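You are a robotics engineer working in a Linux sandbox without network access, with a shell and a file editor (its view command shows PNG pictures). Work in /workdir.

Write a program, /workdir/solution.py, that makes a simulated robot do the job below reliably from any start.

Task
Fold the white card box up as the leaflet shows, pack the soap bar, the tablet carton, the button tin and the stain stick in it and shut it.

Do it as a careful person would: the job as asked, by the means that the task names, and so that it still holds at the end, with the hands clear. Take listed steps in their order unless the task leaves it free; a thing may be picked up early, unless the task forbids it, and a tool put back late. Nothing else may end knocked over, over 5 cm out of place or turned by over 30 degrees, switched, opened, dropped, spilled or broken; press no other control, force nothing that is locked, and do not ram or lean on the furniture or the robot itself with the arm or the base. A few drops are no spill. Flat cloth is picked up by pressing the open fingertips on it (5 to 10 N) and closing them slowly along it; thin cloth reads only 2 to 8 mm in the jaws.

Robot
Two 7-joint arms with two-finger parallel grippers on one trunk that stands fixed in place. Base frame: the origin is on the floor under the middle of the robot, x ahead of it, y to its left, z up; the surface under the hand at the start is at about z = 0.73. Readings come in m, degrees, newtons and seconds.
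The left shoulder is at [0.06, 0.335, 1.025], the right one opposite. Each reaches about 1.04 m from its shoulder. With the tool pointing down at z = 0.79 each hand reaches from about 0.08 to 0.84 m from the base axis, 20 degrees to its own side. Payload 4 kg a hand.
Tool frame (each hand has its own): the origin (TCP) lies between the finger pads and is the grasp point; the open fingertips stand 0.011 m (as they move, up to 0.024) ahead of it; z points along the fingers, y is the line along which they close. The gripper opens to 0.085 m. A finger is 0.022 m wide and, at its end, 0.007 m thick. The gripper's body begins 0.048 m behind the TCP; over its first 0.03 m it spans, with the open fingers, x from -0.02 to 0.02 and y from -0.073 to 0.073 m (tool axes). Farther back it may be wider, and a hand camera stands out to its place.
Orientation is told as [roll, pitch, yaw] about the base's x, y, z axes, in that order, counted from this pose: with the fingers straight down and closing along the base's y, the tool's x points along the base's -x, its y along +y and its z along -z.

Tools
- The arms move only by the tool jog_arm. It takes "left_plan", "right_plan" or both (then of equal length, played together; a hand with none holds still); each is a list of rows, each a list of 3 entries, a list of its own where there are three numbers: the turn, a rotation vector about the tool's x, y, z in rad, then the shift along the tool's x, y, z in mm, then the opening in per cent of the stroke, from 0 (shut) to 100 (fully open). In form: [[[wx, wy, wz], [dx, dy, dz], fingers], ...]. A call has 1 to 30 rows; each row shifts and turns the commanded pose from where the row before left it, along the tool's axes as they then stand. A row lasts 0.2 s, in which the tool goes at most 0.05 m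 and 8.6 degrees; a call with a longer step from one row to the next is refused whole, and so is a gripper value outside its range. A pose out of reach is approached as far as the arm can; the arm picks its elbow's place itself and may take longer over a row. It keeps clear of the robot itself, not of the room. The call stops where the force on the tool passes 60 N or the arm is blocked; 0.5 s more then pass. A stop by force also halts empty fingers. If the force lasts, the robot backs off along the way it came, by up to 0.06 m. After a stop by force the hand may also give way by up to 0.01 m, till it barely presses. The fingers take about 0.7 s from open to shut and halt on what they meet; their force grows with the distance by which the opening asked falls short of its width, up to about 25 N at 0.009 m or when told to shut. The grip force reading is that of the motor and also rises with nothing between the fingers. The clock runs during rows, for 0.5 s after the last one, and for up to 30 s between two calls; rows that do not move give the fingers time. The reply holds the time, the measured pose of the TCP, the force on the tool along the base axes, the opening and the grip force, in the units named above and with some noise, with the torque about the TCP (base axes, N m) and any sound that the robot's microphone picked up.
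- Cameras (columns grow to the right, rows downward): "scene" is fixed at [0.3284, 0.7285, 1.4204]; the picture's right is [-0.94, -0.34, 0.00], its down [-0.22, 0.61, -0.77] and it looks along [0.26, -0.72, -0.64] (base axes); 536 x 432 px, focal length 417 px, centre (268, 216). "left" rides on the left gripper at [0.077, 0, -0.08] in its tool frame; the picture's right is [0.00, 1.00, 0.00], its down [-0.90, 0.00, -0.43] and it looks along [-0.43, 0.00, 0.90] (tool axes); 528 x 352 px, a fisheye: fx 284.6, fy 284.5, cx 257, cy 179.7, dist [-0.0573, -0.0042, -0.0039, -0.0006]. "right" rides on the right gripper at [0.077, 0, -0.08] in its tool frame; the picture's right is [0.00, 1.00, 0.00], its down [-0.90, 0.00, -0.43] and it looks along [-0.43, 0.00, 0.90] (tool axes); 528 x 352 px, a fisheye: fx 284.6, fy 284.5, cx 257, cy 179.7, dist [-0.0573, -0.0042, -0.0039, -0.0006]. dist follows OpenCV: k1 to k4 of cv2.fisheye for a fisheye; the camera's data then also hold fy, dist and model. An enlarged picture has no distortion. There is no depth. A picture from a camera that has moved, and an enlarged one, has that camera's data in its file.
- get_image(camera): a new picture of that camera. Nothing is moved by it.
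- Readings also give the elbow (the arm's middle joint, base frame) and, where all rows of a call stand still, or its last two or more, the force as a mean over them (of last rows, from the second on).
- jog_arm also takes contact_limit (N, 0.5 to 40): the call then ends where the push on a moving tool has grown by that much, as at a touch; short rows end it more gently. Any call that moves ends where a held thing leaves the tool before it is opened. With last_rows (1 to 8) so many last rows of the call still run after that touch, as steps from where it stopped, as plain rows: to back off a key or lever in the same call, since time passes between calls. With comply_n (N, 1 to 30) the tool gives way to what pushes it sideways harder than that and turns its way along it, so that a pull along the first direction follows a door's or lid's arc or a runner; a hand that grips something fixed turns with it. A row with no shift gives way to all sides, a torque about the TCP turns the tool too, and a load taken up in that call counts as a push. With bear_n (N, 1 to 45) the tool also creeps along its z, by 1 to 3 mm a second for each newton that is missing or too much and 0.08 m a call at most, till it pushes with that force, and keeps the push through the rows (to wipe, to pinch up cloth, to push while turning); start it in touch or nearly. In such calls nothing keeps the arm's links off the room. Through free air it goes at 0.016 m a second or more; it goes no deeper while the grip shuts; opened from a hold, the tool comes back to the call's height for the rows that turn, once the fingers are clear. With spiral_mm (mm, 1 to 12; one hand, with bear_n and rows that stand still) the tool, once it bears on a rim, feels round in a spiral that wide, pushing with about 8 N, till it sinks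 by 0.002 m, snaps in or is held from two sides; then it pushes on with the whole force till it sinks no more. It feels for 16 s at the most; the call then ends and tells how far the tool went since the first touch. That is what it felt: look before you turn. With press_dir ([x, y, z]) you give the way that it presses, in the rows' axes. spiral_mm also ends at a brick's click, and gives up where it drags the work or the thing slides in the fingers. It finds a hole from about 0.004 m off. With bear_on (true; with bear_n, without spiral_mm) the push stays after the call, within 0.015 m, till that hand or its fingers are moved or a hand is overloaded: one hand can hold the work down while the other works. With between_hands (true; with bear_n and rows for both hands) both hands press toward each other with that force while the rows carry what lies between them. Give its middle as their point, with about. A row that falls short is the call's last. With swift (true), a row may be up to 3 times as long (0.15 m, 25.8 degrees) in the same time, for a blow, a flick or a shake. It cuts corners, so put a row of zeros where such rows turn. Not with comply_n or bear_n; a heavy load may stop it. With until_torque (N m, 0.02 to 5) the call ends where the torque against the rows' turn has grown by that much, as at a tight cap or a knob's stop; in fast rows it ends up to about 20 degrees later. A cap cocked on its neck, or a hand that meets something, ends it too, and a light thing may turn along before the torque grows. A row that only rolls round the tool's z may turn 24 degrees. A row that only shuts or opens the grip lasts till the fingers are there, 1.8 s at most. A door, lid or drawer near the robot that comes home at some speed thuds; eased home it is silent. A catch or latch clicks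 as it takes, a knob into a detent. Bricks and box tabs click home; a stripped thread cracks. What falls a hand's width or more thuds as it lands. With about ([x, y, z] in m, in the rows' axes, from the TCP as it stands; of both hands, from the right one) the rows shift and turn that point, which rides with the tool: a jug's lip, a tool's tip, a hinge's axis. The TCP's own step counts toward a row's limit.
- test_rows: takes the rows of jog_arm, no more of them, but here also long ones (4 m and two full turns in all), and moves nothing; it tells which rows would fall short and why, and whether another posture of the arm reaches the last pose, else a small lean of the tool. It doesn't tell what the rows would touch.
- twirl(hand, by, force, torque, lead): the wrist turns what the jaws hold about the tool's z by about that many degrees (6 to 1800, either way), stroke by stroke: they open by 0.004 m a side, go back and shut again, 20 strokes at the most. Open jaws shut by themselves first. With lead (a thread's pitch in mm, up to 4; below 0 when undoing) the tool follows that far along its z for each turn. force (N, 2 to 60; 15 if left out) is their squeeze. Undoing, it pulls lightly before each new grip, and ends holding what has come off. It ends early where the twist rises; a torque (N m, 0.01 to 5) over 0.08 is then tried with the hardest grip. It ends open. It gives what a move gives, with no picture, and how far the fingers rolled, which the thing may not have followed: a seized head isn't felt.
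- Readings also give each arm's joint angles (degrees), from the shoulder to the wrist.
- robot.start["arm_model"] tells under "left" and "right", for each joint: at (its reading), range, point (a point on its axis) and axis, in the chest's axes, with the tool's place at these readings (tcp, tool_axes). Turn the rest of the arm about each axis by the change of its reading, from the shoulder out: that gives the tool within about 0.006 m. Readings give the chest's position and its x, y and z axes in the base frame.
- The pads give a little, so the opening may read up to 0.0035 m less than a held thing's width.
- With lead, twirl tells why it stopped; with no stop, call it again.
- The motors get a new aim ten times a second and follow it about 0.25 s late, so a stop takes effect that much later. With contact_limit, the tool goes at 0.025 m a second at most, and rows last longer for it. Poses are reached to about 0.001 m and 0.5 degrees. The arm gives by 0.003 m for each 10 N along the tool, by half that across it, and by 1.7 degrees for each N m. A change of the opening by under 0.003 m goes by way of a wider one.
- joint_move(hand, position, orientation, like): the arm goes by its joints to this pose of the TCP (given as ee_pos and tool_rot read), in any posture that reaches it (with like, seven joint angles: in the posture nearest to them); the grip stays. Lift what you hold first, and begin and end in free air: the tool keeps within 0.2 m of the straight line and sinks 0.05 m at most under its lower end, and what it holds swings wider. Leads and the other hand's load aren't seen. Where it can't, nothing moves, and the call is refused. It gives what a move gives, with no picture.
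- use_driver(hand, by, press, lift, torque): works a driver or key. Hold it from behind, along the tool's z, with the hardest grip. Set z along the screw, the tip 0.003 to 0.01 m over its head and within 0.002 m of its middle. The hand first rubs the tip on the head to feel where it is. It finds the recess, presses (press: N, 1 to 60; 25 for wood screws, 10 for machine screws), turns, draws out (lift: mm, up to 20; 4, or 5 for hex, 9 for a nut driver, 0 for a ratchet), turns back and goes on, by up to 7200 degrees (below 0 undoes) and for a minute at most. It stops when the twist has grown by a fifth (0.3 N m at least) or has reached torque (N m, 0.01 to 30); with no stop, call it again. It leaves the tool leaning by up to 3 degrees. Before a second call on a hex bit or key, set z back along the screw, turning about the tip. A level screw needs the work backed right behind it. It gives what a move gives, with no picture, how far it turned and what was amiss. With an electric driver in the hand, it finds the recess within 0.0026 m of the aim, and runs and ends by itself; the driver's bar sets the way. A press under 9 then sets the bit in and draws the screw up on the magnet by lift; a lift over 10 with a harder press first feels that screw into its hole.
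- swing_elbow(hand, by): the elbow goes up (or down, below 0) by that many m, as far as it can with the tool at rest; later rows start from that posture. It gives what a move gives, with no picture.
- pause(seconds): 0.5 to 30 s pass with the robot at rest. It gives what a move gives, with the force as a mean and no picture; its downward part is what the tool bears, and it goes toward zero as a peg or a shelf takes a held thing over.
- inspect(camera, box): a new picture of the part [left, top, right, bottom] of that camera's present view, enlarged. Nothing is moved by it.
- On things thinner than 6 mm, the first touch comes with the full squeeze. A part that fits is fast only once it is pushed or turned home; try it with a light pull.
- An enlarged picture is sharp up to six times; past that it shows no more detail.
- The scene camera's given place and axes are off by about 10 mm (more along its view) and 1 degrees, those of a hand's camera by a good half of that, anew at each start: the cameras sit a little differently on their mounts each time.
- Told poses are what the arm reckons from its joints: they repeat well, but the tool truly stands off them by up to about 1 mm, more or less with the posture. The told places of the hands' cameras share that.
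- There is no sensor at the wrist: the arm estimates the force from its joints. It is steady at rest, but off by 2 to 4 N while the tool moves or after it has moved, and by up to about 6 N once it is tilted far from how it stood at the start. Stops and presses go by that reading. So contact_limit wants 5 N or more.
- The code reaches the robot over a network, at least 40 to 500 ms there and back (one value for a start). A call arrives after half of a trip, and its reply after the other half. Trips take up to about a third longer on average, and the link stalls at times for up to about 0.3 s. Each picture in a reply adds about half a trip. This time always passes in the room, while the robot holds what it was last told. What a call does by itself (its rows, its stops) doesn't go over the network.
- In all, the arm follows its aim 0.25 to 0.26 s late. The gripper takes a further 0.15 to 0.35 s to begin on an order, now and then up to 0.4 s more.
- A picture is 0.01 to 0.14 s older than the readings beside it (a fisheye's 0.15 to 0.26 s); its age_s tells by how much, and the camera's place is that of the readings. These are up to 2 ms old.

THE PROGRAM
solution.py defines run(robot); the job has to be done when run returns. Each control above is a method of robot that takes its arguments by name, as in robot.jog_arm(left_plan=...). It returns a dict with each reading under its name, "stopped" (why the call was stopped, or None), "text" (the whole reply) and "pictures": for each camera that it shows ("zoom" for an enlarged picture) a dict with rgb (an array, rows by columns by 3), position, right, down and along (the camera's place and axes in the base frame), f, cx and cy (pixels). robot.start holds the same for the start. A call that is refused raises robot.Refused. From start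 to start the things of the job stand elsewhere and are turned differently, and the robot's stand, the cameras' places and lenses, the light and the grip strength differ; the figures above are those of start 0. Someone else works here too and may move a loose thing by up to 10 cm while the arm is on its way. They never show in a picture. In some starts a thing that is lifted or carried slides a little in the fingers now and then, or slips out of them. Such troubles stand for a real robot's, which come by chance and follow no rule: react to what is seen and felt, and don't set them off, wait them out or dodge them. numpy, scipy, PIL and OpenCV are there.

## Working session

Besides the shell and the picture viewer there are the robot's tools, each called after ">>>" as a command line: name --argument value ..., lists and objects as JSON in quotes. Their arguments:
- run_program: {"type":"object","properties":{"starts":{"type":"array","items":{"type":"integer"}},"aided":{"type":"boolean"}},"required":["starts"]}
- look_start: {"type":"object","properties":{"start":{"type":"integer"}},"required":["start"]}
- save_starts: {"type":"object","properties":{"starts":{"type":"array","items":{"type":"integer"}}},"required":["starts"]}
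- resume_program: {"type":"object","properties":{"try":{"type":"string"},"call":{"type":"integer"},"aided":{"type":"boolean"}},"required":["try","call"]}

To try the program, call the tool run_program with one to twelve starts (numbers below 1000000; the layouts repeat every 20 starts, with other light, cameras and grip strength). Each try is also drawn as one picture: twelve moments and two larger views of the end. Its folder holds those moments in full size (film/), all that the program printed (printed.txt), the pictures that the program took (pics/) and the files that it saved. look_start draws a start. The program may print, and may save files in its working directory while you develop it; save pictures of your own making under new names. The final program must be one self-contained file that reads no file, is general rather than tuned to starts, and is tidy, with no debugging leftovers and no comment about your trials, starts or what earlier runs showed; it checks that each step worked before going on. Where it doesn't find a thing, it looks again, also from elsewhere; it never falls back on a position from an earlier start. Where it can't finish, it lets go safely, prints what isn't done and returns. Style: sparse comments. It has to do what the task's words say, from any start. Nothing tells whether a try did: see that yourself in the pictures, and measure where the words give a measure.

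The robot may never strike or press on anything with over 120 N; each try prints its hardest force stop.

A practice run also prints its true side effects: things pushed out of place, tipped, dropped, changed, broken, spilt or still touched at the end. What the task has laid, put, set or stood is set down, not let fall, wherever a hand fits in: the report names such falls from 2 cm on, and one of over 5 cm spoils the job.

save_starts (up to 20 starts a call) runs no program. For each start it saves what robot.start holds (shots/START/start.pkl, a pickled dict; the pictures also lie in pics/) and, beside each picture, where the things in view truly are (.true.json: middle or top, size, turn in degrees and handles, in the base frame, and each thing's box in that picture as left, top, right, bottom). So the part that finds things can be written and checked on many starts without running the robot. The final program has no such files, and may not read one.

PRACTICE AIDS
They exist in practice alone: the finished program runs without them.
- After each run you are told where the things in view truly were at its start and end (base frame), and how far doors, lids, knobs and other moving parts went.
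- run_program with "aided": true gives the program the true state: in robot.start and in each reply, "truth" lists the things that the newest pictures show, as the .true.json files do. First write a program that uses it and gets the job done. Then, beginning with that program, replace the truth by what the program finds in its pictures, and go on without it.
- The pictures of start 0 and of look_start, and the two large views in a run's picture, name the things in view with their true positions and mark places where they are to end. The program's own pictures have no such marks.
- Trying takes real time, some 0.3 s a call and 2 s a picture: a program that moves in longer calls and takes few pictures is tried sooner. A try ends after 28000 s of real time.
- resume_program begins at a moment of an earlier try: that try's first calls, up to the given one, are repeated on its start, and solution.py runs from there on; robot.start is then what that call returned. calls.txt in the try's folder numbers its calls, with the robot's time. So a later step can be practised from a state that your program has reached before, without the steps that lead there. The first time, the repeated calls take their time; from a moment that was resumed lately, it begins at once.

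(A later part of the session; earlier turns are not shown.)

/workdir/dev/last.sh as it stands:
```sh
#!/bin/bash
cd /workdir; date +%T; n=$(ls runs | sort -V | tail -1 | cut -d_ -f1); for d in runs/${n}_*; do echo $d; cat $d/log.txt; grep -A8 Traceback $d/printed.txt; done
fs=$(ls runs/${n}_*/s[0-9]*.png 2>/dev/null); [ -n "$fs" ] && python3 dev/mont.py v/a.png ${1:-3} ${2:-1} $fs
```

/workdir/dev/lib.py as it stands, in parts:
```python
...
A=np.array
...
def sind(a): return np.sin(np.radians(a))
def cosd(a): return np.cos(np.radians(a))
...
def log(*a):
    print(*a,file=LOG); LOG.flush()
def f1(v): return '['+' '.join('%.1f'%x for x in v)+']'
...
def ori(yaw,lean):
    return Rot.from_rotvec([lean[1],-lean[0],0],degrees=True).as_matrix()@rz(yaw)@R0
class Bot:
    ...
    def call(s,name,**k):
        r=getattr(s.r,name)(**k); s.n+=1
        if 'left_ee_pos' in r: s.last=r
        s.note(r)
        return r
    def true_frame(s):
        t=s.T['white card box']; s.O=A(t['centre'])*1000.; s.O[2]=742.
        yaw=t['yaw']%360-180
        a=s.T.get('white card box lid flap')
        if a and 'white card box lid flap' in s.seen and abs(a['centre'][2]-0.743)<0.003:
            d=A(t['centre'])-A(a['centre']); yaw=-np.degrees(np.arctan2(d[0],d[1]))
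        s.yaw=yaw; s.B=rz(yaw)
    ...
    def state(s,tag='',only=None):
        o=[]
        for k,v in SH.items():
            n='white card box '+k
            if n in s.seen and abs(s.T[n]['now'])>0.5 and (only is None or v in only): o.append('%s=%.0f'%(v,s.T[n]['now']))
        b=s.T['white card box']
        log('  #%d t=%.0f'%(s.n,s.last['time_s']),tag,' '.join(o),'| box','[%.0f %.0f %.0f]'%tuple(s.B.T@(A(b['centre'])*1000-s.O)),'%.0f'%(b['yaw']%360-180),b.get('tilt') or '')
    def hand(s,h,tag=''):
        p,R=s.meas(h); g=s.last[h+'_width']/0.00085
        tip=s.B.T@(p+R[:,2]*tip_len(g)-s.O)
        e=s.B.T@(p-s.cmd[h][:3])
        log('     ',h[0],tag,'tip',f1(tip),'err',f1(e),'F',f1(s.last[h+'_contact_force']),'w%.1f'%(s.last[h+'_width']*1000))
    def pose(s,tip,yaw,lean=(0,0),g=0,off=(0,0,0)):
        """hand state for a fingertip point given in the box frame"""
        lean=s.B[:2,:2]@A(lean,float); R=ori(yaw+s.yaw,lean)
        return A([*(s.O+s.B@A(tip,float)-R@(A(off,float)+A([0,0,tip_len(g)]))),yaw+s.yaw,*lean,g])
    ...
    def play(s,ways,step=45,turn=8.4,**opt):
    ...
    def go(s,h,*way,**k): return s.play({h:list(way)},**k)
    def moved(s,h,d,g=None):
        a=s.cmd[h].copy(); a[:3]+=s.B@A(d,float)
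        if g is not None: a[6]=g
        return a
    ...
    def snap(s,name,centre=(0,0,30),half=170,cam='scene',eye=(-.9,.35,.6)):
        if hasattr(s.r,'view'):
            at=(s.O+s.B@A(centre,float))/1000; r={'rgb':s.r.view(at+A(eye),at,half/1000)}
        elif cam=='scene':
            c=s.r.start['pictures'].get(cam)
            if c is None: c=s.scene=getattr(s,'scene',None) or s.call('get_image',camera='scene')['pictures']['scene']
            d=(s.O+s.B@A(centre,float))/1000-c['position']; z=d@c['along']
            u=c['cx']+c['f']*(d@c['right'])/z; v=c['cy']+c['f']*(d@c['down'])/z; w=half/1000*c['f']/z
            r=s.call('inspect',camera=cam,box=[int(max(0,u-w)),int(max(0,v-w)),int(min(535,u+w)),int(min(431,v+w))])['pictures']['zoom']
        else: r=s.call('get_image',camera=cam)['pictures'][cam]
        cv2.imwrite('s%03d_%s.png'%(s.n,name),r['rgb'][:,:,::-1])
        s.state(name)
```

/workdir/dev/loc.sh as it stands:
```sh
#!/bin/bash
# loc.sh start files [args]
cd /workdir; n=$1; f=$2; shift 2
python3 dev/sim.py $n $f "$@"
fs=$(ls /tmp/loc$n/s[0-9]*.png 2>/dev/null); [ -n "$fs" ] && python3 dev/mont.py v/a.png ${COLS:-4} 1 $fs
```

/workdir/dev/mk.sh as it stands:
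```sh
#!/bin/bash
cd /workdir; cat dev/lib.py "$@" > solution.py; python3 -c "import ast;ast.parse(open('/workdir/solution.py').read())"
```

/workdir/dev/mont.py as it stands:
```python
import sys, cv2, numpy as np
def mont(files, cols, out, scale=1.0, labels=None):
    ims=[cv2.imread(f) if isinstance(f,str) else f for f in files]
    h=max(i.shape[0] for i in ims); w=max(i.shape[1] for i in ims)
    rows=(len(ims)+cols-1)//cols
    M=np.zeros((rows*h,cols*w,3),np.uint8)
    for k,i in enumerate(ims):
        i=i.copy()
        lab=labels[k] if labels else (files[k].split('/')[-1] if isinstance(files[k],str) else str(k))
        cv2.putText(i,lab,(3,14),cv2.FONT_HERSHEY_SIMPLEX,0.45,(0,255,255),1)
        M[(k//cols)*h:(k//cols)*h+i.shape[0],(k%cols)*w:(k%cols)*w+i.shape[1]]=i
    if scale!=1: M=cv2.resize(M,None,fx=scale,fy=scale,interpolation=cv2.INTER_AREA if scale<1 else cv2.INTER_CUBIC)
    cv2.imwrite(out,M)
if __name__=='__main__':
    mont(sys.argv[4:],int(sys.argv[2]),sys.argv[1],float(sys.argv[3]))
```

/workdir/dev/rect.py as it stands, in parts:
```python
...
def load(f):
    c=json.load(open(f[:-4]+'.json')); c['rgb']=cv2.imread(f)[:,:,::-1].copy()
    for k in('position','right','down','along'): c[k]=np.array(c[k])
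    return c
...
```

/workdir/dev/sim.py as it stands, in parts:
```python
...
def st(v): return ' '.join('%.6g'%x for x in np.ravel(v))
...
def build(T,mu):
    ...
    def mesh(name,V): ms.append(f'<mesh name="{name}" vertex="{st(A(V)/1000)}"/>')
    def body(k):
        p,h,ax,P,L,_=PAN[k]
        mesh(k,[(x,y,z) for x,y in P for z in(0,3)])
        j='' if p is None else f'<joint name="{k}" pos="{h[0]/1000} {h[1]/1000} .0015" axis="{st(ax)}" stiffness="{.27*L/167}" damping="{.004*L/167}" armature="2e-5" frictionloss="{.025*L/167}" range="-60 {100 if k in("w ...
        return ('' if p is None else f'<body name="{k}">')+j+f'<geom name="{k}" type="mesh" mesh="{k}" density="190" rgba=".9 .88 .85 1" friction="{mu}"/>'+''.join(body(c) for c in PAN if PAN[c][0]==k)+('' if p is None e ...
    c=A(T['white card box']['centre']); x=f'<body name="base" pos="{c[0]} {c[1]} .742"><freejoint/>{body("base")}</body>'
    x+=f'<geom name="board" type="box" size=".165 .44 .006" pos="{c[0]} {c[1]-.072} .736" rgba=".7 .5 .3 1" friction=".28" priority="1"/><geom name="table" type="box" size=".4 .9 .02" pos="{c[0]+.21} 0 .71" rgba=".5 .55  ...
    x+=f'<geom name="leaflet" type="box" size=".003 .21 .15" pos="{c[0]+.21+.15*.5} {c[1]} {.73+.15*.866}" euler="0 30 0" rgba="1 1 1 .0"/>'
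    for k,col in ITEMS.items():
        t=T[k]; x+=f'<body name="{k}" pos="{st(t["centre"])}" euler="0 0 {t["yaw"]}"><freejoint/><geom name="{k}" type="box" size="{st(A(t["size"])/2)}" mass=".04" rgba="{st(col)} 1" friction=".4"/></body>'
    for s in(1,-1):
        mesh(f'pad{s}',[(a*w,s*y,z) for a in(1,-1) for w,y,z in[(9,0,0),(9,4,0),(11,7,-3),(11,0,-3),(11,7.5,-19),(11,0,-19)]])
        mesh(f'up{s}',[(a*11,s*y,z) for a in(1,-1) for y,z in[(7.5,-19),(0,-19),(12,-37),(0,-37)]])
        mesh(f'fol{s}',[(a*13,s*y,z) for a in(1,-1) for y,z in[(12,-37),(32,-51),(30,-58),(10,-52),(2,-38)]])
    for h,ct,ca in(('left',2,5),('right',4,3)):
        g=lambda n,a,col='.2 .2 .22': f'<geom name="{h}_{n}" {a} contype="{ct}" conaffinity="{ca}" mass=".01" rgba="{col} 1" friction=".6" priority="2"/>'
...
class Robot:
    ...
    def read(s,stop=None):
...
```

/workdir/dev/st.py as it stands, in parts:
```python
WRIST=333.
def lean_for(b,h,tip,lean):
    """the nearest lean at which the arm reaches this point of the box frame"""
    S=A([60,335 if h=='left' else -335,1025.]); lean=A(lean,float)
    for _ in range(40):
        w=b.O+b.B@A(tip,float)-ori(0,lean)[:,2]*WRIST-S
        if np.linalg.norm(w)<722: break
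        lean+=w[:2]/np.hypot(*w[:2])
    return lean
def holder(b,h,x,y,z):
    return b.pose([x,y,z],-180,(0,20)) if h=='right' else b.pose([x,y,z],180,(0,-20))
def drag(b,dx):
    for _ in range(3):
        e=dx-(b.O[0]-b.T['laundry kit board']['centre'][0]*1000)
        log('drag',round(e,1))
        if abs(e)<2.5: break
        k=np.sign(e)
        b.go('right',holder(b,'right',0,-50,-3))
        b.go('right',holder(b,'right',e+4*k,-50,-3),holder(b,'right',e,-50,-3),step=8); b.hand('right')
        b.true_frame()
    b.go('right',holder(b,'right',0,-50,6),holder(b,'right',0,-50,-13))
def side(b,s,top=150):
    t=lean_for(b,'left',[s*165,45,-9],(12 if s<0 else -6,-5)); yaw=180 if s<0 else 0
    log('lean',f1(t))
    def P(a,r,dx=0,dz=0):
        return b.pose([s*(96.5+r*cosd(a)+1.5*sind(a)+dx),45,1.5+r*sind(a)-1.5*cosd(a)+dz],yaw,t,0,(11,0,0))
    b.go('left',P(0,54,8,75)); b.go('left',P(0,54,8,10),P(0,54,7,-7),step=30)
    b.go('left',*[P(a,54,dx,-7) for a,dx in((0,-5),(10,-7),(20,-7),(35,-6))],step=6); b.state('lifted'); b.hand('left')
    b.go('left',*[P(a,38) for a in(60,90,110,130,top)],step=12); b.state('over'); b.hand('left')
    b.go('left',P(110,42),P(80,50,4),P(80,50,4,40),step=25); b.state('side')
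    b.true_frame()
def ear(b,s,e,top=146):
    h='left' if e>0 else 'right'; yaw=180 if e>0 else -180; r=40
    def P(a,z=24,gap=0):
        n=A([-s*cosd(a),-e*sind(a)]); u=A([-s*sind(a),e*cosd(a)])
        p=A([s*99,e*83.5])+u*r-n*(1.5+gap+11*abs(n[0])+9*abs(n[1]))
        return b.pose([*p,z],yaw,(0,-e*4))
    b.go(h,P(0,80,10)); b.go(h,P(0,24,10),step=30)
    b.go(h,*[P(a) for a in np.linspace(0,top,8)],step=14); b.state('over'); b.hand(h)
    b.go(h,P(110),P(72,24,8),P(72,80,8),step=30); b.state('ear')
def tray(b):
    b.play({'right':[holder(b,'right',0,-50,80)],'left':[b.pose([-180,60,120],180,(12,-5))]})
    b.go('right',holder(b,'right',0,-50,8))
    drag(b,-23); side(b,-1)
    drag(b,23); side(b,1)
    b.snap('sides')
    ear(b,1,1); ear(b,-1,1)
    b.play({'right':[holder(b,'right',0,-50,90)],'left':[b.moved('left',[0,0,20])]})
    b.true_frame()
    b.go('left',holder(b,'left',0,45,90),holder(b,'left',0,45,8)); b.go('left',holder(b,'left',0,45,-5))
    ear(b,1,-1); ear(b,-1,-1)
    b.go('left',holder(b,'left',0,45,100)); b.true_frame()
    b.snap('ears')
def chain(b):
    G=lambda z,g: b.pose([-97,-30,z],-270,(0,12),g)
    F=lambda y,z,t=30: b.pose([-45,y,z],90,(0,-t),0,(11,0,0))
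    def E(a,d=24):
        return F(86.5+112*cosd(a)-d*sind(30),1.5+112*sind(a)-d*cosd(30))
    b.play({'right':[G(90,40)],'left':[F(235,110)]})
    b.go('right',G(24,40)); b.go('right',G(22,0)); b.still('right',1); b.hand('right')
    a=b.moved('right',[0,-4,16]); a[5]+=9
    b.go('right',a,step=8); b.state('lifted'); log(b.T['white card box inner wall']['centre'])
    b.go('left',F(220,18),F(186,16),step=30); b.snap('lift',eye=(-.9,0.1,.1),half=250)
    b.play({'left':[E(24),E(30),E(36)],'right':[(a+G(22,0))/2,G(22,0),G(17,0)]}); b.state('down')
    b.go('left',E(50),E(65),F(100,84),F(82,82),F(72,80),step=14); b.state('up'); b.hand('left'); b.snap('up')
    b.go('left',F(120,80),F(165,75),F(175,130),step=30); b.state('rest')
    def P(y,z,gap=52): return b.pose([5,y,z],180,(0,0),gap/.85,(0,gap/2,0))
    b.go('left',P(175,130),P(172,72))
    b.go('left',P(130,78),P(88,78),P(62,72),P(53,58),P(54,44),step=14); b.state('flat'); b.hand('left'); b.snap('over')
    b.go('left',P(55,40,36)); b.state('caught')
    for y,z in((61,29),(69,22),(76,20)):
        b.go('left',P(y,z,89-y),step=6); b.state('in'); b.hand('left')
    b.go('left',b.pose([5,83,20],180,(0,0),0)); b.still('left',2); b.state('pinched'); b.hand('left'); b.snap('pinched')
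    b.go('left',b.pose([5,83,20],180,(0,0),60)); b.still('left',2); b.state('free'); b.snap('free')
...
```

>>> run_program --starts '[1,8,19]' --aided true

```text
start 1: the program crashed; ended at 50 s after 26 calls; force stops 0; side effects: kit box is still touched; picture: runs/011_start1/film.png
truly, at the start (base frame, m): white card box middle [0.599, 0.052, 0.743], turned -180.0 degrees; soap bar middle [0.737, 0.352, 0.752], turned 154.0 degrees; white card box inside top [0.599, 0.05, 0.745], turned -180.0 degrees; tablet carton middle [0.502, 0.392, 0.752], turned -85.0 degrees; button tin middle [0.738, -0.327, 0.751], turned -12.0 degrees; stain stick middle [0.646, -0.434, 0.752], turned 97.0 degrees; white card box right lid wing middle [0.488, -0.173, 0.743], turned to 0.0 degrees (shut 90.0, open 0.0); white card box right front ear middle [0.476, 0.164, 0.743], turned to -0.0 degrees (shut 90.0, open 0.0); white card box inner wall middle [0.599, 0.225, 0.743], turned to -0.0 degrees (shut 90.0, open 0.0); white card box lid middle [0.6, -0.169, 0.743], turned to 0.0 degrees (shut 90.0, open 0.0); white card box wall top middle [0.599, 0.195, 0.743], turned to -0.0 degrees (shut 90.0, open 0.0); white card box front wall middle [0.599, 0.165, 0.743], turned to -0.0 degrees (shut 90.0, open 0.0); white card box right back ear middle [0.477, -0.061, 0.743], turned to 0.0 degrees (shut 90.0, open 0.0); white card box lid flap middle [0.601, -0.273, 0.743], turned to 0.0 degrees (shut 90.0, open 0.0); white card box back wall middle [0.6, -0.061, 0.743], turned to -0.0 degrees (shut 90.0, open 0.0); white card box right side middle [0.476, 0.052, 0.743], turned to 0.0 degrees (shut 90.0, open 0.0)
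truly, at the end (base frame, m): white card box middle [0.621, 0.067, 0.743], turned -179.0 degrees; soap bar middle [0.742, 0.352, 0.752], turned 154.0 degrees; white card box inside top [0.621, 0.066, 0.745], turned -179.0 degrees; tablet carton middle [0.508, 0.393, 0.752], turned -85.0 degrees; button tin middle [0.74, -0.327, 0.751], turned -13.0 degrees; stain stick middle [0.647, -0.434, 0.752], turned 96.0 degrees; laundry kit board middle [0.603, -0.019, 0.736], turned -90.0 degrees; white card box back wall middle [0.623, -0.046, 0.744], turned to 0.2 degrees (shut 90.0, open 0.0); white card box left side middle [0.727, 0.07, 0.768], turned to 69.0 degrees (shut 90.0, open 0.0); white card box left front ear middle [0.724, 0.182, 0.768], turned to -1.1 degrees (shut 90.0, open 0.0); white card box left back ear middle [0.73, -0.043, 0.768], turned to -1.1 degrees (shut 90.0, open 0.0); white card box right back ear middle [0.5, -0.048, 0.744], turned to 0.1 degrees (shut 90.0, open 0.0); white card box right side middle [0.497, 0.064, 0.744], turned to 0.1 degrees (shut 90.0, open 0.0); white card box lid middle [0.626, -0.154, 0.744], turned to -0.2 degrees (shut 90.0, open 0.0); white card box front wall middle [0.618, 0.18, 0.744], turned to -0.0 degrees (shut 90.0, open 0.0); laundry kit leaflet middle [0.922, 0.033, 0.863], turned -99.0 degrees
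truly, parts that move: white card box right lid wing turns from 90 (shut) to 0 (open) degrees: 0 at the start, 0 to 0 on the way, 0 at the end; white card box right front ear turns from 90 (shut) to 0 (open) degrees: -0 at the start, -0 to -0 on the way, 0 at the end; white card box inner wall turns from 90 (shut) to 0 (open) degrees: -0 at the start, -0 to -0 on the way, -0 at the end; white card box lid turns from 90 (shut) to 0 (open) degrees: 0 at the start, -0.2 to 0 on the way, -0.2 at the end; white card box wall top turns from 90 (shut) to 0 (open) degrees: -0 at the start, -0 to -0 on the way, 0 at the end; white card box front wall turns from 90 (shut) to 0 (open) degrees: -0 at the start, -0 to 0.1 on the way, -0 at the end; white card box right back ear turns from 90 (shut) to 0 (open) degrees: 0 at the start, 0 to 0.1 on the way, 0.1 at the end; white card box lid flap turns from 90 (shut) to 0 (open) degrees: 0 at the start, 0 to 0 on the way, 0 at the end
Traceback (most recent call last):
  File "solution.py", line 195, in run
    tray(b); chain(b)
    ~~~~^^^
  File "solution.py", line 164, in tray
    b.snap('sides')
    ~~~~~~^^^^^^^^^
  File "solution.py", line 109, in snap
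    at=(s.O+s.B@A(centre,float))/1000; r={'rgb':s.r.view(at+A(eye),at,half/1000)}
                                                ~~~~~~~~^^^^^^^^^^^^^^^^^^^^^^^^
TypeError: Robot.__getattr__.<locals>.call() takes 0 positional arguments but 3 were given

start 8: the program crashed; ended at 46 s after 26 calls; force stops 0; side effects: kit box is still touched; picture: runs/011_start8/film.png
truly, at the start (base frame, m): white card box middle [0.549, 0.092, 0.743], turned -180.0 degrees; soap bar middle [0.671, 0.344, 0.752], turned 125.0 degrees; white card box inside top [0.549, 0.09, 0.745], turned -180.0 degrees; tablet carton middle [0.483, 0.407, 0.752], turned 136.0 degrees; button tin middle [0.603, -0.387, 0.751], turned 148.0 degrees; stain stick middle [0.421, -0.303, 0.752], turned 146.0 degrees; white card box inner wall middle [0.549, 0.264, 0.743], turned to -0.0 degrees (shut 90.0, open 0.0); white card box wall top middle [0.549, 0.235, 0.743], turned to -0.0 degrees (shut 90.0, open 0.0); white card box front wall middle [0.549, 0.205, 0.743], turned to -0.0 degrees (shut 90.0, open 0.0); white card box right front ear middle [0.426, 0.204, 0.743], turned to -0.0 degrees (shut 90.0, open 0.0); white card box right lid wing middle [0.436, -0.133, 0.743], turned to 0.0 degrees (shut 90.0, open 0.0); white card box lid middle [0.549, -0.129, 0.743], turned to 0.0 degrees (shut 90.0, open 0.0); white card box right back ear middle [0.426, -0.021, 0.743], turned to 0.0 degrees (shut 90.0, open 0.0); white card box left front ear middle [0.672, 0.205, 0.743], turned to -0.0 degrees (shut 90.0, open 0.0); white card box lid flap middle [0.549, -0.233, 0.743], turned to 0.0 degrees (shut 90.0, open 0.0); white card box back wall middle [0.549, -0.021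, 0.743], turned to -0.0 degrees (shut 90.0, open 0.0)
truly, at the end (base frame, m): white card box middle [0.57, 0.101, 0.743], turned -179.0 degrees; soap bar middle [0.675, 0.344, 0.752], turned 125.0 degrees; white card box inside top [0.57, 0.099, 0.745], turned -179.0 degrees; tablet carton middle [0.487, 0.408, 0.752], turned 136.0 degrees; button tin middle [0.604, -0.386, 0.751], turned 147.0 degrees; stain stick middle [0.423, -0.302, 0.752], turned 146.0 degrees; laundry kit board middle [0.552, 0.021, 0.736], turned -90.0 degrees; white card box back wall middle [0.572, -0.013, 0.743], turned to 0.2 degrees (shut 90.0, open 0.0); white card box left side middle [0.676, 0.102, 0.768], turned to 68.2 degrees (shut 90.0, open 0.0); white card box left front ear middle [0.675, 0.215, 0.768], turned to -1.1 degrees (shut 90.0, open 0.0); white card box left back ear middle [0.679, -0.01, 0.768], turned to -1.1 degrees (shut 90.0, open 0.0); white card box right back ear middle [0.449, -0.014, 0.744], turned to 0.1 degrees (shut 90.0, open 0.0); white card box right side middle [0.447, 0.098, 0.744], turned to 0.2 degrees (shut 90.0, open 0.0); white card box lid middle [0.574, -0.121, 0.744], turned to -0.2 degrees (shut 90.0, open 0.0); white card box front wall middle [0.568, 0.214, 0.743], turned to -0.0 degrees (shut 90.0, open 0.0); white card box wall top middle [0.567, 0.244, 0.743], turned to 0.0 degrees (shut 90.0, open 0.0)
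truly, parts that move: white card box inner wall turns from 90 (shut) to 0 (open) degrees: -0 at the start, -0 to -0 on the way, 0 at the end; white card box wall top turns from 90 (shut) to 0 (open) degrees: -0 at the start, -0 to -0 on the way, 0 at the end; white card box front wall turns from 90 (shut) to 0 (open) degrees: -0 at the start, -0 to -0 on the way, -0 at the end; white card box right front ear turns from 90 (shut) to 0 (open) degrees: -0 at the start, -0 to 0.1 on the way, 0 at the end; white card box right lid wing turns from 90 (shut) to 0 (open) degrees: 0 at the start, 0 to 0.1 on the way, 0.1 at the end; white card box lid turns from 90 (shut) to 0 (open) degrees: 0 at the start, -0.2 to 0 on the way, -0.2 at the end; white card box right back ear turns from 90 (shut) to 0 (open) degrees: 0 at the start, 0 to 0.1 on the way, 0.1 at the end; white card box left front ear turns from 90 (shut) to 0 (open) degrees: -0 at the start, -2.4 to -0 on the way, -1.1 at the end
Traceback (most recent call last):
  File "solution.py", line 195, in run
    tray(b); chain(b)
    ~~~~^^^
  File "solution.py", line 164, in tray
    b.snap('sides')
    ~~~~~~^^^^^^^^^
  File "solution.py", line 109, in snap
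    at=(s.O+s.B@A(centre,float))/1000; r={'rgb':s.r.view(at+A(eye),at,half/1000)}
                                                ~~~~~~~~^^^^^^^^^^^^^^^^^^^^^^^^
TypeError: Robot.__getattr__.<locals>.call() takes 0 positional arguments but 3 were given

start 19: the program crashed; ended at 51 s after 26 calls; force stops 0; side effects: kit box is still touched; picture: runs/011_start19/film.png
truly, at the start (base frame, m): white card box middle [0.399, 0.192, 0.743], turned 180.0 degrees; soap bar middle [0.461, 0.524, 0.752], turned -83.0 degrees; white card box inside top [0.399, 0.19, 0.745], turned 180.0 degrees; tablet carton middle [0.294, 0.481, 0.752], turned -14.0 degrees; button tin middle [0.524, -0.221, 0.751], turned 117.0 degrees; stain stick middle [0.341, -0.272, 0.752], turned -170.0 degrees; white card box inner wall middle [0.399, 0.364, 0.743], turned to -0.0 degrees (shut 90.0, open 0.0); white card box lid middle [0.399, -0.03, 0.743], turned to 0.0 degrees (shut 90.0, open 0.0); white card box back wall middle [0.399, 0.078, 0.743], turned to -0.0 degrees (shut 90.0, open 0.0); white card box wall top middle [0.399, 0.335, 0.743], turned to -0.0 degrees (shut 90.0, open 0.0); white card box right lid wing middle [0.286, -0.033, 0.743], turned to 0.0 degrees (shut 90.0, open 0.0); white card box left front ear middle [0.522, 0.304, 0.743], turned to -0.0 degrees (shut 90.0, open 0.0); white card box right back ear middle [0.276, 0.079, 0.743], turned to 0.0 degrees (shut 90.0, open 0.0); laundry kit board middle [0.399, 0.12, 0.736], turned -90.0 degrees; white card box left lid wing middle [0.512, -0.033, 0.743], turned to 0.0 degrees (shut 90.0, open 0.0); white card box front wall middle [0.399, 0.305, 0.743], turned to -0.0 degrees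 (shut 90.0, open 0.0)
truly, at the end (base frame, m): white card box middle [0.415, 0.204, 0.743], turned -179.0 degrees; soap bar middle [0.461, 0.524, 0.752], turned -83.0 degrees; white card box inside top [0.415, 0.202, 0.745], turned -179.0 degrees; tablet carton middle [0.294, 0.481, 0.752], turned -14.0 degrees; button tin middle [0.524, -0.221, 0.751], turned 117.0 degrees; stain stick middle [0.341, -0.272, 0.752], turned -169.0 degrees; laundry kit board middle [0.399, 0.12, 0.736], turned -90.0 degrees; white card box back wall middle [0.417, 0.09, 0.743], turned to 0.2 degrees (shut 90.0, open 0.0); white card box left side middle [0.521, 0.205, 0.769], turned to 70.0 degrees (shut 90.0, open 0.0); white card box left front ear middle [0.519, 0.318, 0.768], turned to -0.7 degrees (shut 90.0, open 0.0); white card box left back ear middle [0.522, 0.092, 0.768], turned to -0.7 degrees (shut 90.0, open 0.0); white card box right back ear middle [0.294, 0.089, 0.744], turned to 0.1 degrees (shut 90.0, open 0.0); white card box right side middle [0.292, 0.202, 0.744], turned to 0.1 degrees (shut 90.0, open 0.0); white card box lid middle [0.418, -0.018, 0.744], turned to -0.2 degrees (shut 90.0, open 0.0); white card box front wall middle [0.414, 0.317, 0.744], turned to 0.0 degrees (shut 90.0, open 0.0); white card box wall top middle [0.413, 0.347, 0.744], turned to 0.0 degrees (shut 90.0, open 0.0)
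truly, parts that move: white card box inner wall turns from 90 (shut) to 0 (open) degrees: -0 at the start, -0 to -0 on the way, 0 at the end; white card box lid turns from 90 (shut) to 0 (open) degrees: 0 at the start, -0.2 to 0 on the way, -0.2 at the end; white card box back wall turns from 90 (shut) to 0 (open) degrees: -0 at the start, -0 to 0.2 on the way, 0.2 at the end; white card box wall top turns from 90 (shut) to 0 (open) degrees: -0 at the start, -0 to -0 on the way, 0 at the end; white card box right lid wing turns from 90 (shut) to 0 (open) degrees: 0 at the start, 0 to 0 on the way, 0 at the end; white card box left front ear turns from 90 (shut) to 0 (open) degrees: -0 at the start, -4 to -0 on the way, -0.7 at the end; white card box right back ear turns from 90 (shut) to 0 (open) degrees: 0 at the start, 0 to 0.1 on the way, 0.1 at the end; white card box left lid wing turns from 90 (shut) to 0 (open) degrees: 0 at the start, 0 to 0 on the way, 0 at the end
Traceback (most recent call last):
  File "solution.py", line 195, in run
    tray(b); chain(b)
    ~~~~^^^
  File "solution.py", line 164, in tray
    b.snap('sides')
    ~~~~~~^^^^^^^^^
  File "solution.py", line 109, in snap
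    at=(s.O+s.B@A(centre,float))/1000; r={'rgb':s.r.view(at+A(eye),at,half/1000)}
                                                ~~~~~~~~^^^^^^^^^^^^^^^^^^^^^^^^
TypeError: Robot.__getattr__.<locals>.call() takes 0 positional arguments but 3 were given
```

```bash
cd /workdir; dev/last.sh 7 0.45 | cut -c1-200 | grep -v '^      [lr]  tip' 
```

```text
13:00:44
runs/011_start1
  #0 t=0 start  | box [0 0 1] 0 
drag -22.0
drag -10.0
drag -10.0
lean [12.0 -5.0]
  #12 t=21 lifted  | box [7 3 1] 0 
  #13 t=24 over  | box [7 3 1] 0 
  #14 t=26 side  | box [7 3 1] 0 
drag 31.0
drag 5.0
drag 5.0
lean [5.6 -8.0]
  #24 t=45 lifted sF=34 | box [-1 3 1] 1 
  #25 t=48 over sF=136 efF=-2 ebF=-2 | box [-1 3 1] 1 
  #26 t=50 side sF=69 efF=-1 ebF=-1 | box [-1 3 1] 1 
Traceback (most recent call last):
  File "solution.py", line 195, in run
    tray(b); chain(b)
    ~~~~^^^
  File "solution.py", line 164, in tray
runs/011_start19
  #0 t=0 start  | box [0 0 1] 0 
   !! None ['left hand out of reach, approached as far as the arm can: row 21 (row 21: joint 4 at its end (1 is at the shoulder); short by 0.019 m and 8.0 degrees)']
drag -23.0
drag -10.0
drag -11.0
lean [12.0 -5.0]
   !! None ['left hand out of reach, approached as far as the arm can: row 1 (row 1: joint 4 at its end (1 is at the shoulder); short by 0.025 m and 7.0 degrees)']
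   !! None ['left hand out of reach, approached as far as the arm can: row 1 (row 1: joint 4 at its end (1 is at the shoulder); short by 0.024 m and 5.0 degrees)']
   !! None ['left hand out of reach, approached as far as the arm can: row 1 (row 1: joint 4 at its end (1 is at the shoulder); short by 0.005 m and 1.0 degrees)']
  #12 t=23 lifted  | box [3 2 1] 0 
   !! None ['left hand out of reach, approached as far as the arm can: row 1 (row 1: joint 4 at its end (1 is at the shoulder); short by 0.01 m and 2.0 degrees)']
  #13 t=24 over  | box [3 2 1] 0 
   !! None ['left hand out of reach, approached as far as the arm can: row 1 (row 1: joint 4 at its end (1 is at the shoulder); short by 0.019 m and 5.0 degrees)']
  #14 t=25 side  | box [3 2 1] 0 
drag 32.0
drag 6.0
drag 5.0
lean [-6.0 -5.0]
  #24 t=46 lifted sF=33 | box [-2 2 1] 1 
  #25 t=49 over sF=137 efF=-4 ebF=-4 | box [-2 2 1] 1 
  #26 t=51 side sF=70 efF=-1 ebF=-1 | box [-2 3 1] 1 
Traceback (most recent call last):
  File "solution.py", line 195, in run
    tray(b); chain(b)
    ~~~~^^^
  File "solution.py", line 164, in tray
runs/011_start8
  #0 t=0 start  | box [0 0 1] 0 
drag -23.0
drag -9.0
drag -8.0
lean [12.0 -5.0]
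  #12 t=20 lifted  | box [6 2 1] 0 
  #13 t=22 over  | box [6 2 1] 0 
  #14 t=24 side  | box [6 2 1] 0 
drag 34.0
drag 5.0
drag 3.0
lean [-4.1 -5.4]
  #24 t=41 lifted sF=34 | box [-1 1 1] 1 
  #25 t=44 over sF=136 efF=-2 ebF=-2 | box [-1 1 1] 1 
  #26 t=46 side sF=68 efF=-1 ebF=-1 | box [-1 2 1] 1 
Traceback (most recent call last):
  File "solution.py", line 195, in run
    tray(b); chain(b)
    ~~~~^^^
  File "solution.py", line 164, in tray
```

```bash
cd /workdir; cat runs/011_start1/log.txt | cut -c1-150; cat runs/010_start8/log.txt | cut -c1-110 | head -24; python3 - <<'E'
import json,glob,numpy as np
for n in range(20):
    T={}
    for f in glob.glob(f'/workdir/shots/{n}/pics/*.true.json'):
        for t in json.load(open(f))['things']: T[t['name']]=t
    b=np.array(T['white card box']['centre'])
    for k in T:
        if 'leaflet' in k: print(n,(np.array(T[k]['centre'])-b).round(3),{a:v for a,v in T[k].items() if a not in('name','centre','box')})
E
```

```text
  #0 t=0 start  | box [0 0 1] 0 
drag -22.0
      r  tip [-19.2 -50.1 3.2] err [2.6 -0.2 6.2] F [-1.8 -2.6 7.8] w0.0
drag -10.0
      r  tip [-7.6 -49.8 3.1] err [2.3 0.0 6.1] F [-0.5 0.1 8.2] w0.0
drag -10.0
      r  tip [-7.5 -49.7 3.4] err [2.4 0.1 6.4] F [-0.4 0.8 7.2] w0.0
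lean [12.0 -5.0]
  #12 t=21 lifted  | box [7 3 1] 0 
      l  tip [-146.2 45.1 22.7] err [0.1 0.2 0.8] F [0.2 -0.2 0.9] w0.0
  #13 t=24 over  | box [7 3 1] 0 
      l  tip [-75.2 45.1 19.8] err [-0.1 0.2 0.3] F [-0.9 1.4 1.1] w0.0
  #14 t=26 side  | box [7 3 1] 0 
drag 31.0
      r  tip [32.7 -48.0 3.4] err [1.6 1.8 6.4] F [-3.6 0.3 7.3] w0.0
drag 5.0
      r  tip [7.6 -49.5 3.5] err [2.5 0.3 6.5] F [0.3 -0.9 6.0] w0.0
drag 5.0
      r  tip [7.8 -49.4 3.3] err [2.7 0.4 6.3] F [-2.0 -0.6 6.5] w0.0
lean [5.6 -8.0]
  #24 t=45 lifted sF=34 | box [-1 3 1] 1 
      l  tip [150.2 47.2 25.0] err [3.5 2.1 -0.4] F [5.5 0.8 -2.2] w0.0
  #25 t=48 over sF=136 efF=-2 ebF=-2 | box [-1 3 1] 1 
      l  tip [80.1 44.2 29.0] err [4.5 -0.7 6.1] F [5.0 -1.8 5.8] w0.0
  #26 t=50 side sF=69 efF=-1 ebF=-1 | box [-1 3 1] 1 
  #0 t=0 start  | box [0 0 1] 0 
      r  tip [-27.0 -60.5 3.4] err [6.5 -0.7 13.4] F [0.4 -0.5 19.4] w0.0
  #2 t=8   | box [-18 1 1] 0 
  #4 t=12  sN=30 | box [1 0 1] -1 
      l  tip [-130.7 36.0 31.5] err [-3.0 1.0 0.2] F [-4.9 1.7 0.9] w0.0
  #5 t=13 at 60 sN=58 | box [3 0 1] -2 
      l  tip [-144.5 34.9 4.8] err [0.4 0.0 0.5] F [2.1 -0.1 0.5] w0.0
  #6 t=14 released sN=33 | box [2 0 1] -2 
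      l  tip [-111.5 35.7 34.5] err [-2.6 0.7 -2.7] F [-3.7 0.7 -4.1] w0.0
  #7 t=15 at 90 sN=80 | box [3 0 1] -2 
      l  tip [-137.2 34.9 22.3] err [0.1 0.0 -0.2] F [-0.5 -0.8 -1.9] w0.0
  #8 t=16 released sN=48 | box [2 0 1] -2 
      l  tip [-102.6 34.9 34.7] err [-3.6 -0.1 -1.6] F [-3.7 -0.7 -2.7] w0.0
  #9 t=17 at 105 sN=94 | box [3 0 1] -2 
      l  tip [-130.5 34.8 29.8] err [-0.3 -0.1 0.2] F [1.0 0.2 -0.4] w0.0
  #10 t=18 released sN=57 | box [3 0 1] -2 
      l  tip [-92.8 34.6 31.1] err [-3.1 -0.4 -1.7] F [-5.6 -0.5 -1.8] w0.0
  #11 t=19 at 120 sN=111 | box [3 0 1] -2 
      l  tip [-121.3 34.9 34.8] err [0.3 0.0 0.4] F [1.4 0.2 -0.4] w0.0
  #12 t=20 released sN=69 | box [3 0 1] -2 
  #13 t=23  sN=68 | box [3 0 1] -2 
  #14 t=29  sN=69 | box [2 0 1] -2 
      l  tip [-83.8 34.6 27.4] err [-2.2 -0.3 0.3] F [-5.5 -1.1 0.0] w0.0
  #15 t=30 at 135 sN=128 | box [2 0 1] -2 
```

```bash
cd /workdir; python3 - <<'E'
s=open('dev/lib.py').read()
s=s.replace("if hasattr(s.r,'view'):","if 'LOCAL' in globals():")
open('dev/lib.py','w').write(s)
s=open('dev/st.py').read()
a=s.index("def lean_for"); e=s.index("def ear")
s=s[:a]+'''def lean_for(b,h,tip,lean):
    """the nearest lean at which the arm reaches this point of the box frame"""
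    S=A([60,335 if h=='left' else -335,1025.]); lean=A(lean,float)
    for _ in range(40):
        w=b.O+b.B@A(tip,float)-ori(0,lean)[:,2]*WRIST-S; d=np.linalg.norm(w)
        if 262<d<722: break
        lean+=w[:2]/np.hypot(*w[:2])*np.sign(d-500)
    return lean
SG={'left':1,'right':-1}
def holder(b,h,x,z):
    return b.pose([x,SG[h]*48,z],SG[h]*180,(0,-SG[h]*15))
def drag(b,h,dx):
    for _ in range(3):
        e=dx-(b.O[0]-b.T['laundry kit board']['centre'][0]*1000)
        log('drag',round(e,1))
        if abs(e)<5: break
        e+=6*np.sign(e)
        b.go(h,holder(b,h,0,8),holder(b,h,0,-3))
        b.go(h,holder(b,h,e,-3),step=8); b.hand(h); b.state()
        b.go(h,holder(b,h,e,10)); b.state()
        b.true_frame()
    b.go(h,holder(b,h,0,8),holder(b,h,0,-13)); b.true_frame()
def side(b,s,dwell,top=150):
    h='left' if s>0 else 'right'; y=s*45
    t=lean_for(b,h,[s*165,y,-9],(12 if s<0 else -6,-5*s)); yaw=-180 if s<0 else 0
    log('lean',f1(t))
    def P(a,r,dx=0,dz=0):
        return b.pose([s*(96.5+r*cosd(a)+1.5*sind(a)+dx),y,1.5+r*sind(a)-1.5*cosd(a)+dz],yaw,t,0,(11,0,0))
    b.go(h,P(0,54,8,75)); b.go(h,P(0,54,8,10),P(0,54,7,-7),step=30)
    b.go(h,*[P(a,54,dx,-7) for a,dx in((0,-5),(10,-7),(20,-7),(35,-6))],step=6); b.state('lifted'); b.hand(h)
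    b.go(h,*[P(a,38) for a in(60,90,110,130,top)],step=12); b.state('over'); b.hand(h)
    if dwell: b.call('pause',seconds=dwell); b.state('dwell %g'%dwell)
    b.go(h,P(110,42),P(75,50,4),step=25); b.state('eased')
    b.go(h,P(75,50,4,45),step=25); b.state('side')
    b.true_frame()
'''+s[e:]
s=s.replace("def ear(b,s,e,top=146):","def ear(b,s,e,dwell,top=146):").replace("b.state('over'); b.hand(h)\n    b.go(h,P(110),","b.state('over'); b.hand(h)\n    if dwell: b.call('pause',seconds=dwell); b.state('dwell %g'%dwell)\n    b.go(h,P(110),")
a=s.index("def tray"); e=s.index("def chain")
s=s[:a]+'''def tray(b):
    D=(1.5,4) if b.O[0]>500 else (3,8)
    b.play({'left':[holder(b,'left',0,80)],'right':[b.pose([-190,-60,120],-180,(12,5))]})
    drag(b,'left',-23); side(b,-1,D[0])
    b.play({'left':[holder(b,'left',0,90),b.pose([150,60,130],90,(0,-5)),b.pose([170,60,130],0,(0,-5))],'right':[b.moved('right',[0,-20,10]),holder(b,'right',0,110)]})
    drag(b,'right',23); side(b,1,D[1])
    b.snap('sides')
    ear(b,1,1,D[0]); ear(b,-1,1,D[1])
    b.play({'right':[holder(b,'right',0,90)],'left':[b.moved('left',[0,0,20])]})
    b.true_frame()
    b.go('left',holder(b,'left',0,90),holder(b,'left',0,8)); b.go('left',holder(b,'left',0,-5))
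    ear(b,1,-1,2); ear(b,-1,-1,2)
    b.go('left',holder(b,'left',0,100)); b.true_frame()
    b.snap('ears')
'''+s[e:]
open('dev/st.py','w').write(s)
E
(dev/loc.sh 19 dev/lib.py,dev/st.py 2>&1 | cut -c1-220 | grep -E 'WARN|free|Error|line') & dev/loc.sh 1 dev/lib.py,dev/st.py 2>&1 | cut -c1-220 | grep -E 'WARN|free|Error|line'; wait; dev/mk.sh dev/st.py
```

```text
   !! None ['WARN REACH-right[4]']
   !! None ['WARN REACH-right[4]']
  #67 t=100 free sN=90 sF=90 efN=90 efF=90 ebN=84 ebF=83 fw=90 wt=90 iw=90 | box [-1 0 0] 2 
  #67 t=100 free sN=90 sF=90 efN=90 efF=90 ebN=84 ebF=83 fw=90 wt=90 iw=90 | box [-1 0 0] 2 
   !! None ['WARN leaflet~left_xbox']
  #67 t=100 free sN=90 sF=90 efN=90 efF=90 ebN=84 ebF=84 fw=90 wt=90 iw=90 | box [-1 0 0] 2 
  #67 t=100 free sN=90 sF=90 efN=90 efF=90 ebN=84 ebF=84 fw=90 wt=90 iw=90 | box [-1 0 0] 2 
```

```bash
cd /workdir; python3 - <<'E'
s=open('dev/sim.py').read()
s=s.replace('''size=".003 .21 .15" pos="{c[0]+.21+.15*.5} {c[1]} {.73+.15*.866}" euler="0 30 0"''','''size=".003 .25 .17" pos="{c[0]+.31} {c[1]} .863" euler="0 40 0"''')
open('dev/sim.py','w').write(s)
s=open('dev/st.py').read()
s=s.replace("return b.pose([*p,z],yaw,(0,-e*4))","return b.pose([*p,z],yaw,t)").replace("; r=40\n","; r=40\n    t=lean_for(b,h,[s*125,e*125,70],(0,-e*4))\n")
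open('dev/st.py','w').write(s)
E
(dev/loc.sh 19 dev/lib.py,dev/st.py 2>&1 | cut -c1-220 | grep -E 'WARN|Error|line') & dev/loc.sh 1 dev/lib.py,dev/st.py 2>&1 | cut -c1-220 | grep -E 'WARN|Error|line'; wait; dev/mk.sh dev/st.py
```

```text
   !! None ['WARN leaflet~left_pad1']
   !! None ['WARN leaflet~left_pad1']
   !! None ['WARN leaflet~left_pad-1 leaflet~left_pad1']
   !! None ['WARN leaflet~left_pad1']
```

>>> run_program --starts '[1,19]' --aided true

```text
start 1: the program ran to its end; ended at 154 s after 80 calls; force stops 0; side effects: kit box front is still touched; kit box roll is still touched; kit box inner is still touched; kit box right side is still touched; picture: runs/012_start1/film.png
truly, at the start (base frame, m): white card box middle [0.599, 0.052, 0.743], turned -180.0 degrees; soap bar middle [0.737, 0.352, 0.752], turned 154.0 degrees; white card box inside top [0.599, 0.05, 0.745], turned -180.0 degrees; tablet carton middle [0.502, 0.392, 0.752], turned -85.0 degrees; button tin middle [0.738, -0.327, 0.751], turned -12.0 degrees; stain stick middle [0.646, -0.434, 0.752], turned 97.0 degrees; white card box right lid wing middle [0.488, -0.173, 0.743], turned to 0.0 degrees (shut 90.0, open 0.0); white card box right front ear middle [0.476, 0.164, 0.743], turned to -0.0 degrees (shut 90.0, open 0.0); white card box inner wall middle [0.599, 0.225, 0.743], turned to -0.0 degrees (shut 90.0, open 0.0); white card box lid middle [0.6, -0.169, 0.743], turned to 0.0 degrees (shut 90.0, open 0.0); white card box wall top middle [0.599, 0.195, 0.743], turned to -0.0 degrees (shut 90.0, open 0.0); white card box front wall middle [0.599, 0.165, 0.743], turned to -0.0 degrees (shut 90.0, open 0.0); white card box right back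 ear middle [0.477, -0.061, 0.743], turned to 0.0 degrees (shut 90.0, open 0.0); white card box lid flap middle [0.601, -0.273, 0.743], turned to 0.0 degrees (shut 90.0, open 0.0); white card box back wall middle [0.6, -0.061, 0.743], turned to -0.0 degrees (shut 90.0, open 0.0); white card box right side middle [0.476, 0.052, 0.743], turned to 0.0 degrees (shut 90.0, open 0.0)
truly, at the end (base frame, m): white card box middle [0.631, 0.066, 0.743], turned -174.0 degrees; soap bar middle [0.738, 0.352, 0.752], turned 154.0 degrees; white card box inside top [0.632, 0.064, 0.745], turned -174.0 degrees; tablet carton middle [0.502, 0.392, 0.752], turned -85.0 degrees; button tin middle [0.738, -0.327, 0.751], turned -12.0 degrees; stain stick middle [0.646, -0.434, 0.752], turned 97.0 degrees; white card box inner wall middle [0.62, 0.163, 0.807], turned to 12.8 degrees (shut 90.0, open 0.0); white card box wall top middle [0.618, 0.184, 0.787], turned to 74.4 degrees (shut 90.0, open 0.0); white card box front wall middle [0.62, 0.169, 0.764], turned to 49.6 degrees (shut 90.0, open 0.0); white card box right side middle [0.535, 0.055, 0.77], turned to 89.2 degrees (shut 90.0, open 0.0); white card box right back ear middle [0.573, -0.032, 0.77], turned to 74.7 degrees (shut 90.0, open 0.0); white card box right front ear middle [0.555, 0.143, 0.77], turned to 86.5 degrees (shut 90.0, open 0.0); white card box left front ear middle [0.697, 0.163, 0.777], turned to 77.2 degrees (shut 90.0, open 0.0); laundry kit board middle [0.6, -0.02, 0.736], turned -90.0 degrees; white card box back wall middle [0.644, -0.047, 0.743], turned to 0.0 degrees (shut 90.0, open 0.0); white card box left side middle [0.735, 0.077, 0.769], turned to 74.0 degrees (shut 90.0, open 0.0)
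truly, parts that move: white card box right lid wing turns from 90 (shut) to 0 (open) degrees: 0 at the start, 0 to 0 on the way, 0 at the end; white card box right front ear turns from 90 (shut) to 0 (open) degrees: -0 at the start, -0 to 141.7 on the way, 86.5 at the end; white card box inner wall turns from 90 (shut) to 0 (open) degrees: -0 at the start, -0 to 14.9 on the way, 12.8 at the end; white card box lid turns from 90 (shut) to 0 (open) degrees: 0 at the start, -0.1 to 0 on the way, -0.1 at the end; white card box wall top turns from 90 (shut) to 0 (open) degrees: -0 at the start, -0 to 74.4 on the way, 74.4 at the end; white card box front wall turns from 90 (shut) to 0 (open) degrees: -0 at the start, -0 to 90.8 on the way, 49.6 at the end; white card box right back ear turns from 90 (shut) to 0 (open) degrees: 0 at the start, -0.1 to 135.2 on the way, 74.7 at the end; white card box lid flap turns from 90 (shut) to 0 (open) degrees: 0 at the start, 0 to 0 on the way, 0 at the end

start 19: the program ran to its end; ended at 166 s after 77 calls; force stops 0; side effects: kit box front is still touched; kit box roll is still touched; kit box inner is still touched; kit box right side is still touched; picture: runs/012_start19/film.png
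truly, at the start (base frame, m): white card box middle [0.399, 0.192, 0.743], turned 180.0 degrees; soap bar middle [0.461, 0.524, 0.752], turned -83.0 degrees; white card box inside top [0.399, 0.19, 0.745], turned 180.0 degrees; tablet carton middle [0.294, 0.481, 0.752], turned -14.0 degrees; button tin middle [0.524, -0.221, 0.751], turned 117.0 degrees; stain stick middle [0.341, -0.272, 0.752], turned -170.0 degrees; white card box inner wall middle [0.399, 0.364, 0.743], turned to -0.0 degrees (shut 90.0, open 0.0); white card box lid middle [0.399, -0.03, 0.743], turned to 0.0 degrees (shut 90.0, open 0.0); white card box back wall middle [0.399, 0.078, 0.743], turned to -0.0 degrees (shut 90.0, open 0.0); white card box wall top middle [0.399, 0.335, 0.743], turned to -0.0 degrees (shut 90.0, open 0.0); white card box right lid wing middle [0.286, -0.033, 0.743], turned to 0.0 degrees (shut 90.0, open 0.0); white card box left front ear middle [0.522, 0.304, 0.743], turned to -0.0 degrees (shut 90.0, open 0.0); white card box right back ear middle [0.276, 0.079, 0.743], turned to 0.0 degrees (shut 90.0, open 0.0); laundry kit board middle [0.399, 0.12, 0.736], turned -90.0 degrees; white card box left lid wing middle [0.512, -0.033, 0.743], turned to 0.0 degrees (shut 90.0, open 0.0); white card box front wall middle [0.399, 0.305, 0.743], turned to -0.0 degrees (shut 90.0, open 0.0)
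truly, at the end (base frame, m): white card box middle [0.426, 0.198, 0.743], turned -179.0 degrees; soap bar middle [0.462, 0.524, 0.752], turned -84.0 degrees; white card box inside top [0.427, 0.197, 0.745], turned -179.0 degrees; tablet carton middle [0.295, 0.481, 0.752], turned -14.0 degrees; stain stick middle [0.341, -0.272, 0.752], turned -170.0 degrees; white card box inner wall middle [0.424, 0.296, 0.809], turned to 50.8 degrees (shut 90.0, open 0.0); white card box wall top middle [0.424, 0.317, 0.79], turned to 38.4 degrees (shut 90.0, open 0.0); white card box front wall middle [0.424, 0.301, 0.765], turned to 53.3 degrees (shut 90.0, open 0.0); white card box right side middle [0.33, 0.196, 0.77], turned to 89.9 degrees (shut 90.0, open 0.0); white card box right back ear middle [0.361, 0.109, 0.77], turned to 79.9 degrees (shut 90.0, open 0.0); white card box right front ear middle [0.357, 0.281, 0.77], turned to 87.4 degrees (shut 90.0, open 0.0); white card box left front ear middle [0.499, 0.288, 0.776], turned to 79.8 degrees (shut 90.0, open 0.0); laundry kit board middle [0.4, 0.12, 0.736], turned -90.0 degrees; white card box back wall middle [0.429, 0.085, 0.743], turned to 0.0 degrees (shut 90.0, open 0.0); white card box left side middle [0.529, 0.201, 0.769], turned to 77.1 degrees (shut 90.0, open 0.0); white card box left back ear middle [0.503, 0.112, 0.776], turned to 79.7 degrees (shut 90.0, open 0.0)
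truly, parts that move: white card box inner wall turns from 90 (shut) to 0 (open) degrees: -0 at the start, -0 to 50.8 on the way, 50.8 at the end; white card box lid turns from 90 (shut) to 0 (open) degrees: 0 at the start, -0.2 to 0 on the way, -0.2 at the end; white card box back wall turns from 90 (shut) to 0 (open) degrees: -0 at the start, -0 to 4.6 on the way, 0 at the end; white card box wall top turns from 90 (shut) to 0 (open) degrees: -0 at the start, -0 to 38.4 on the way, 38.4 at the end; white card box right lid wing turns from 90 (shut) to 0 (open) degrees: 0 at the start, 0 to 0.1 on the way, 0.1 at the end; white card box left front ear turns from 90 (shut) to 0 (open) degrees: -0 at the start, -11.1 to 139.7 on the way, 79.8 at the end; white card box right back ear turns from 90 (shut) to 0 (open) degrees: 0 at the start, -16.7 to 142.8 on the way, 79.9 at the end; white card box left lid wing turns from 90 (shut) to 0 (open) degrees: 0 at the start, 0 to 0.1 on the way, 0 at the end
```

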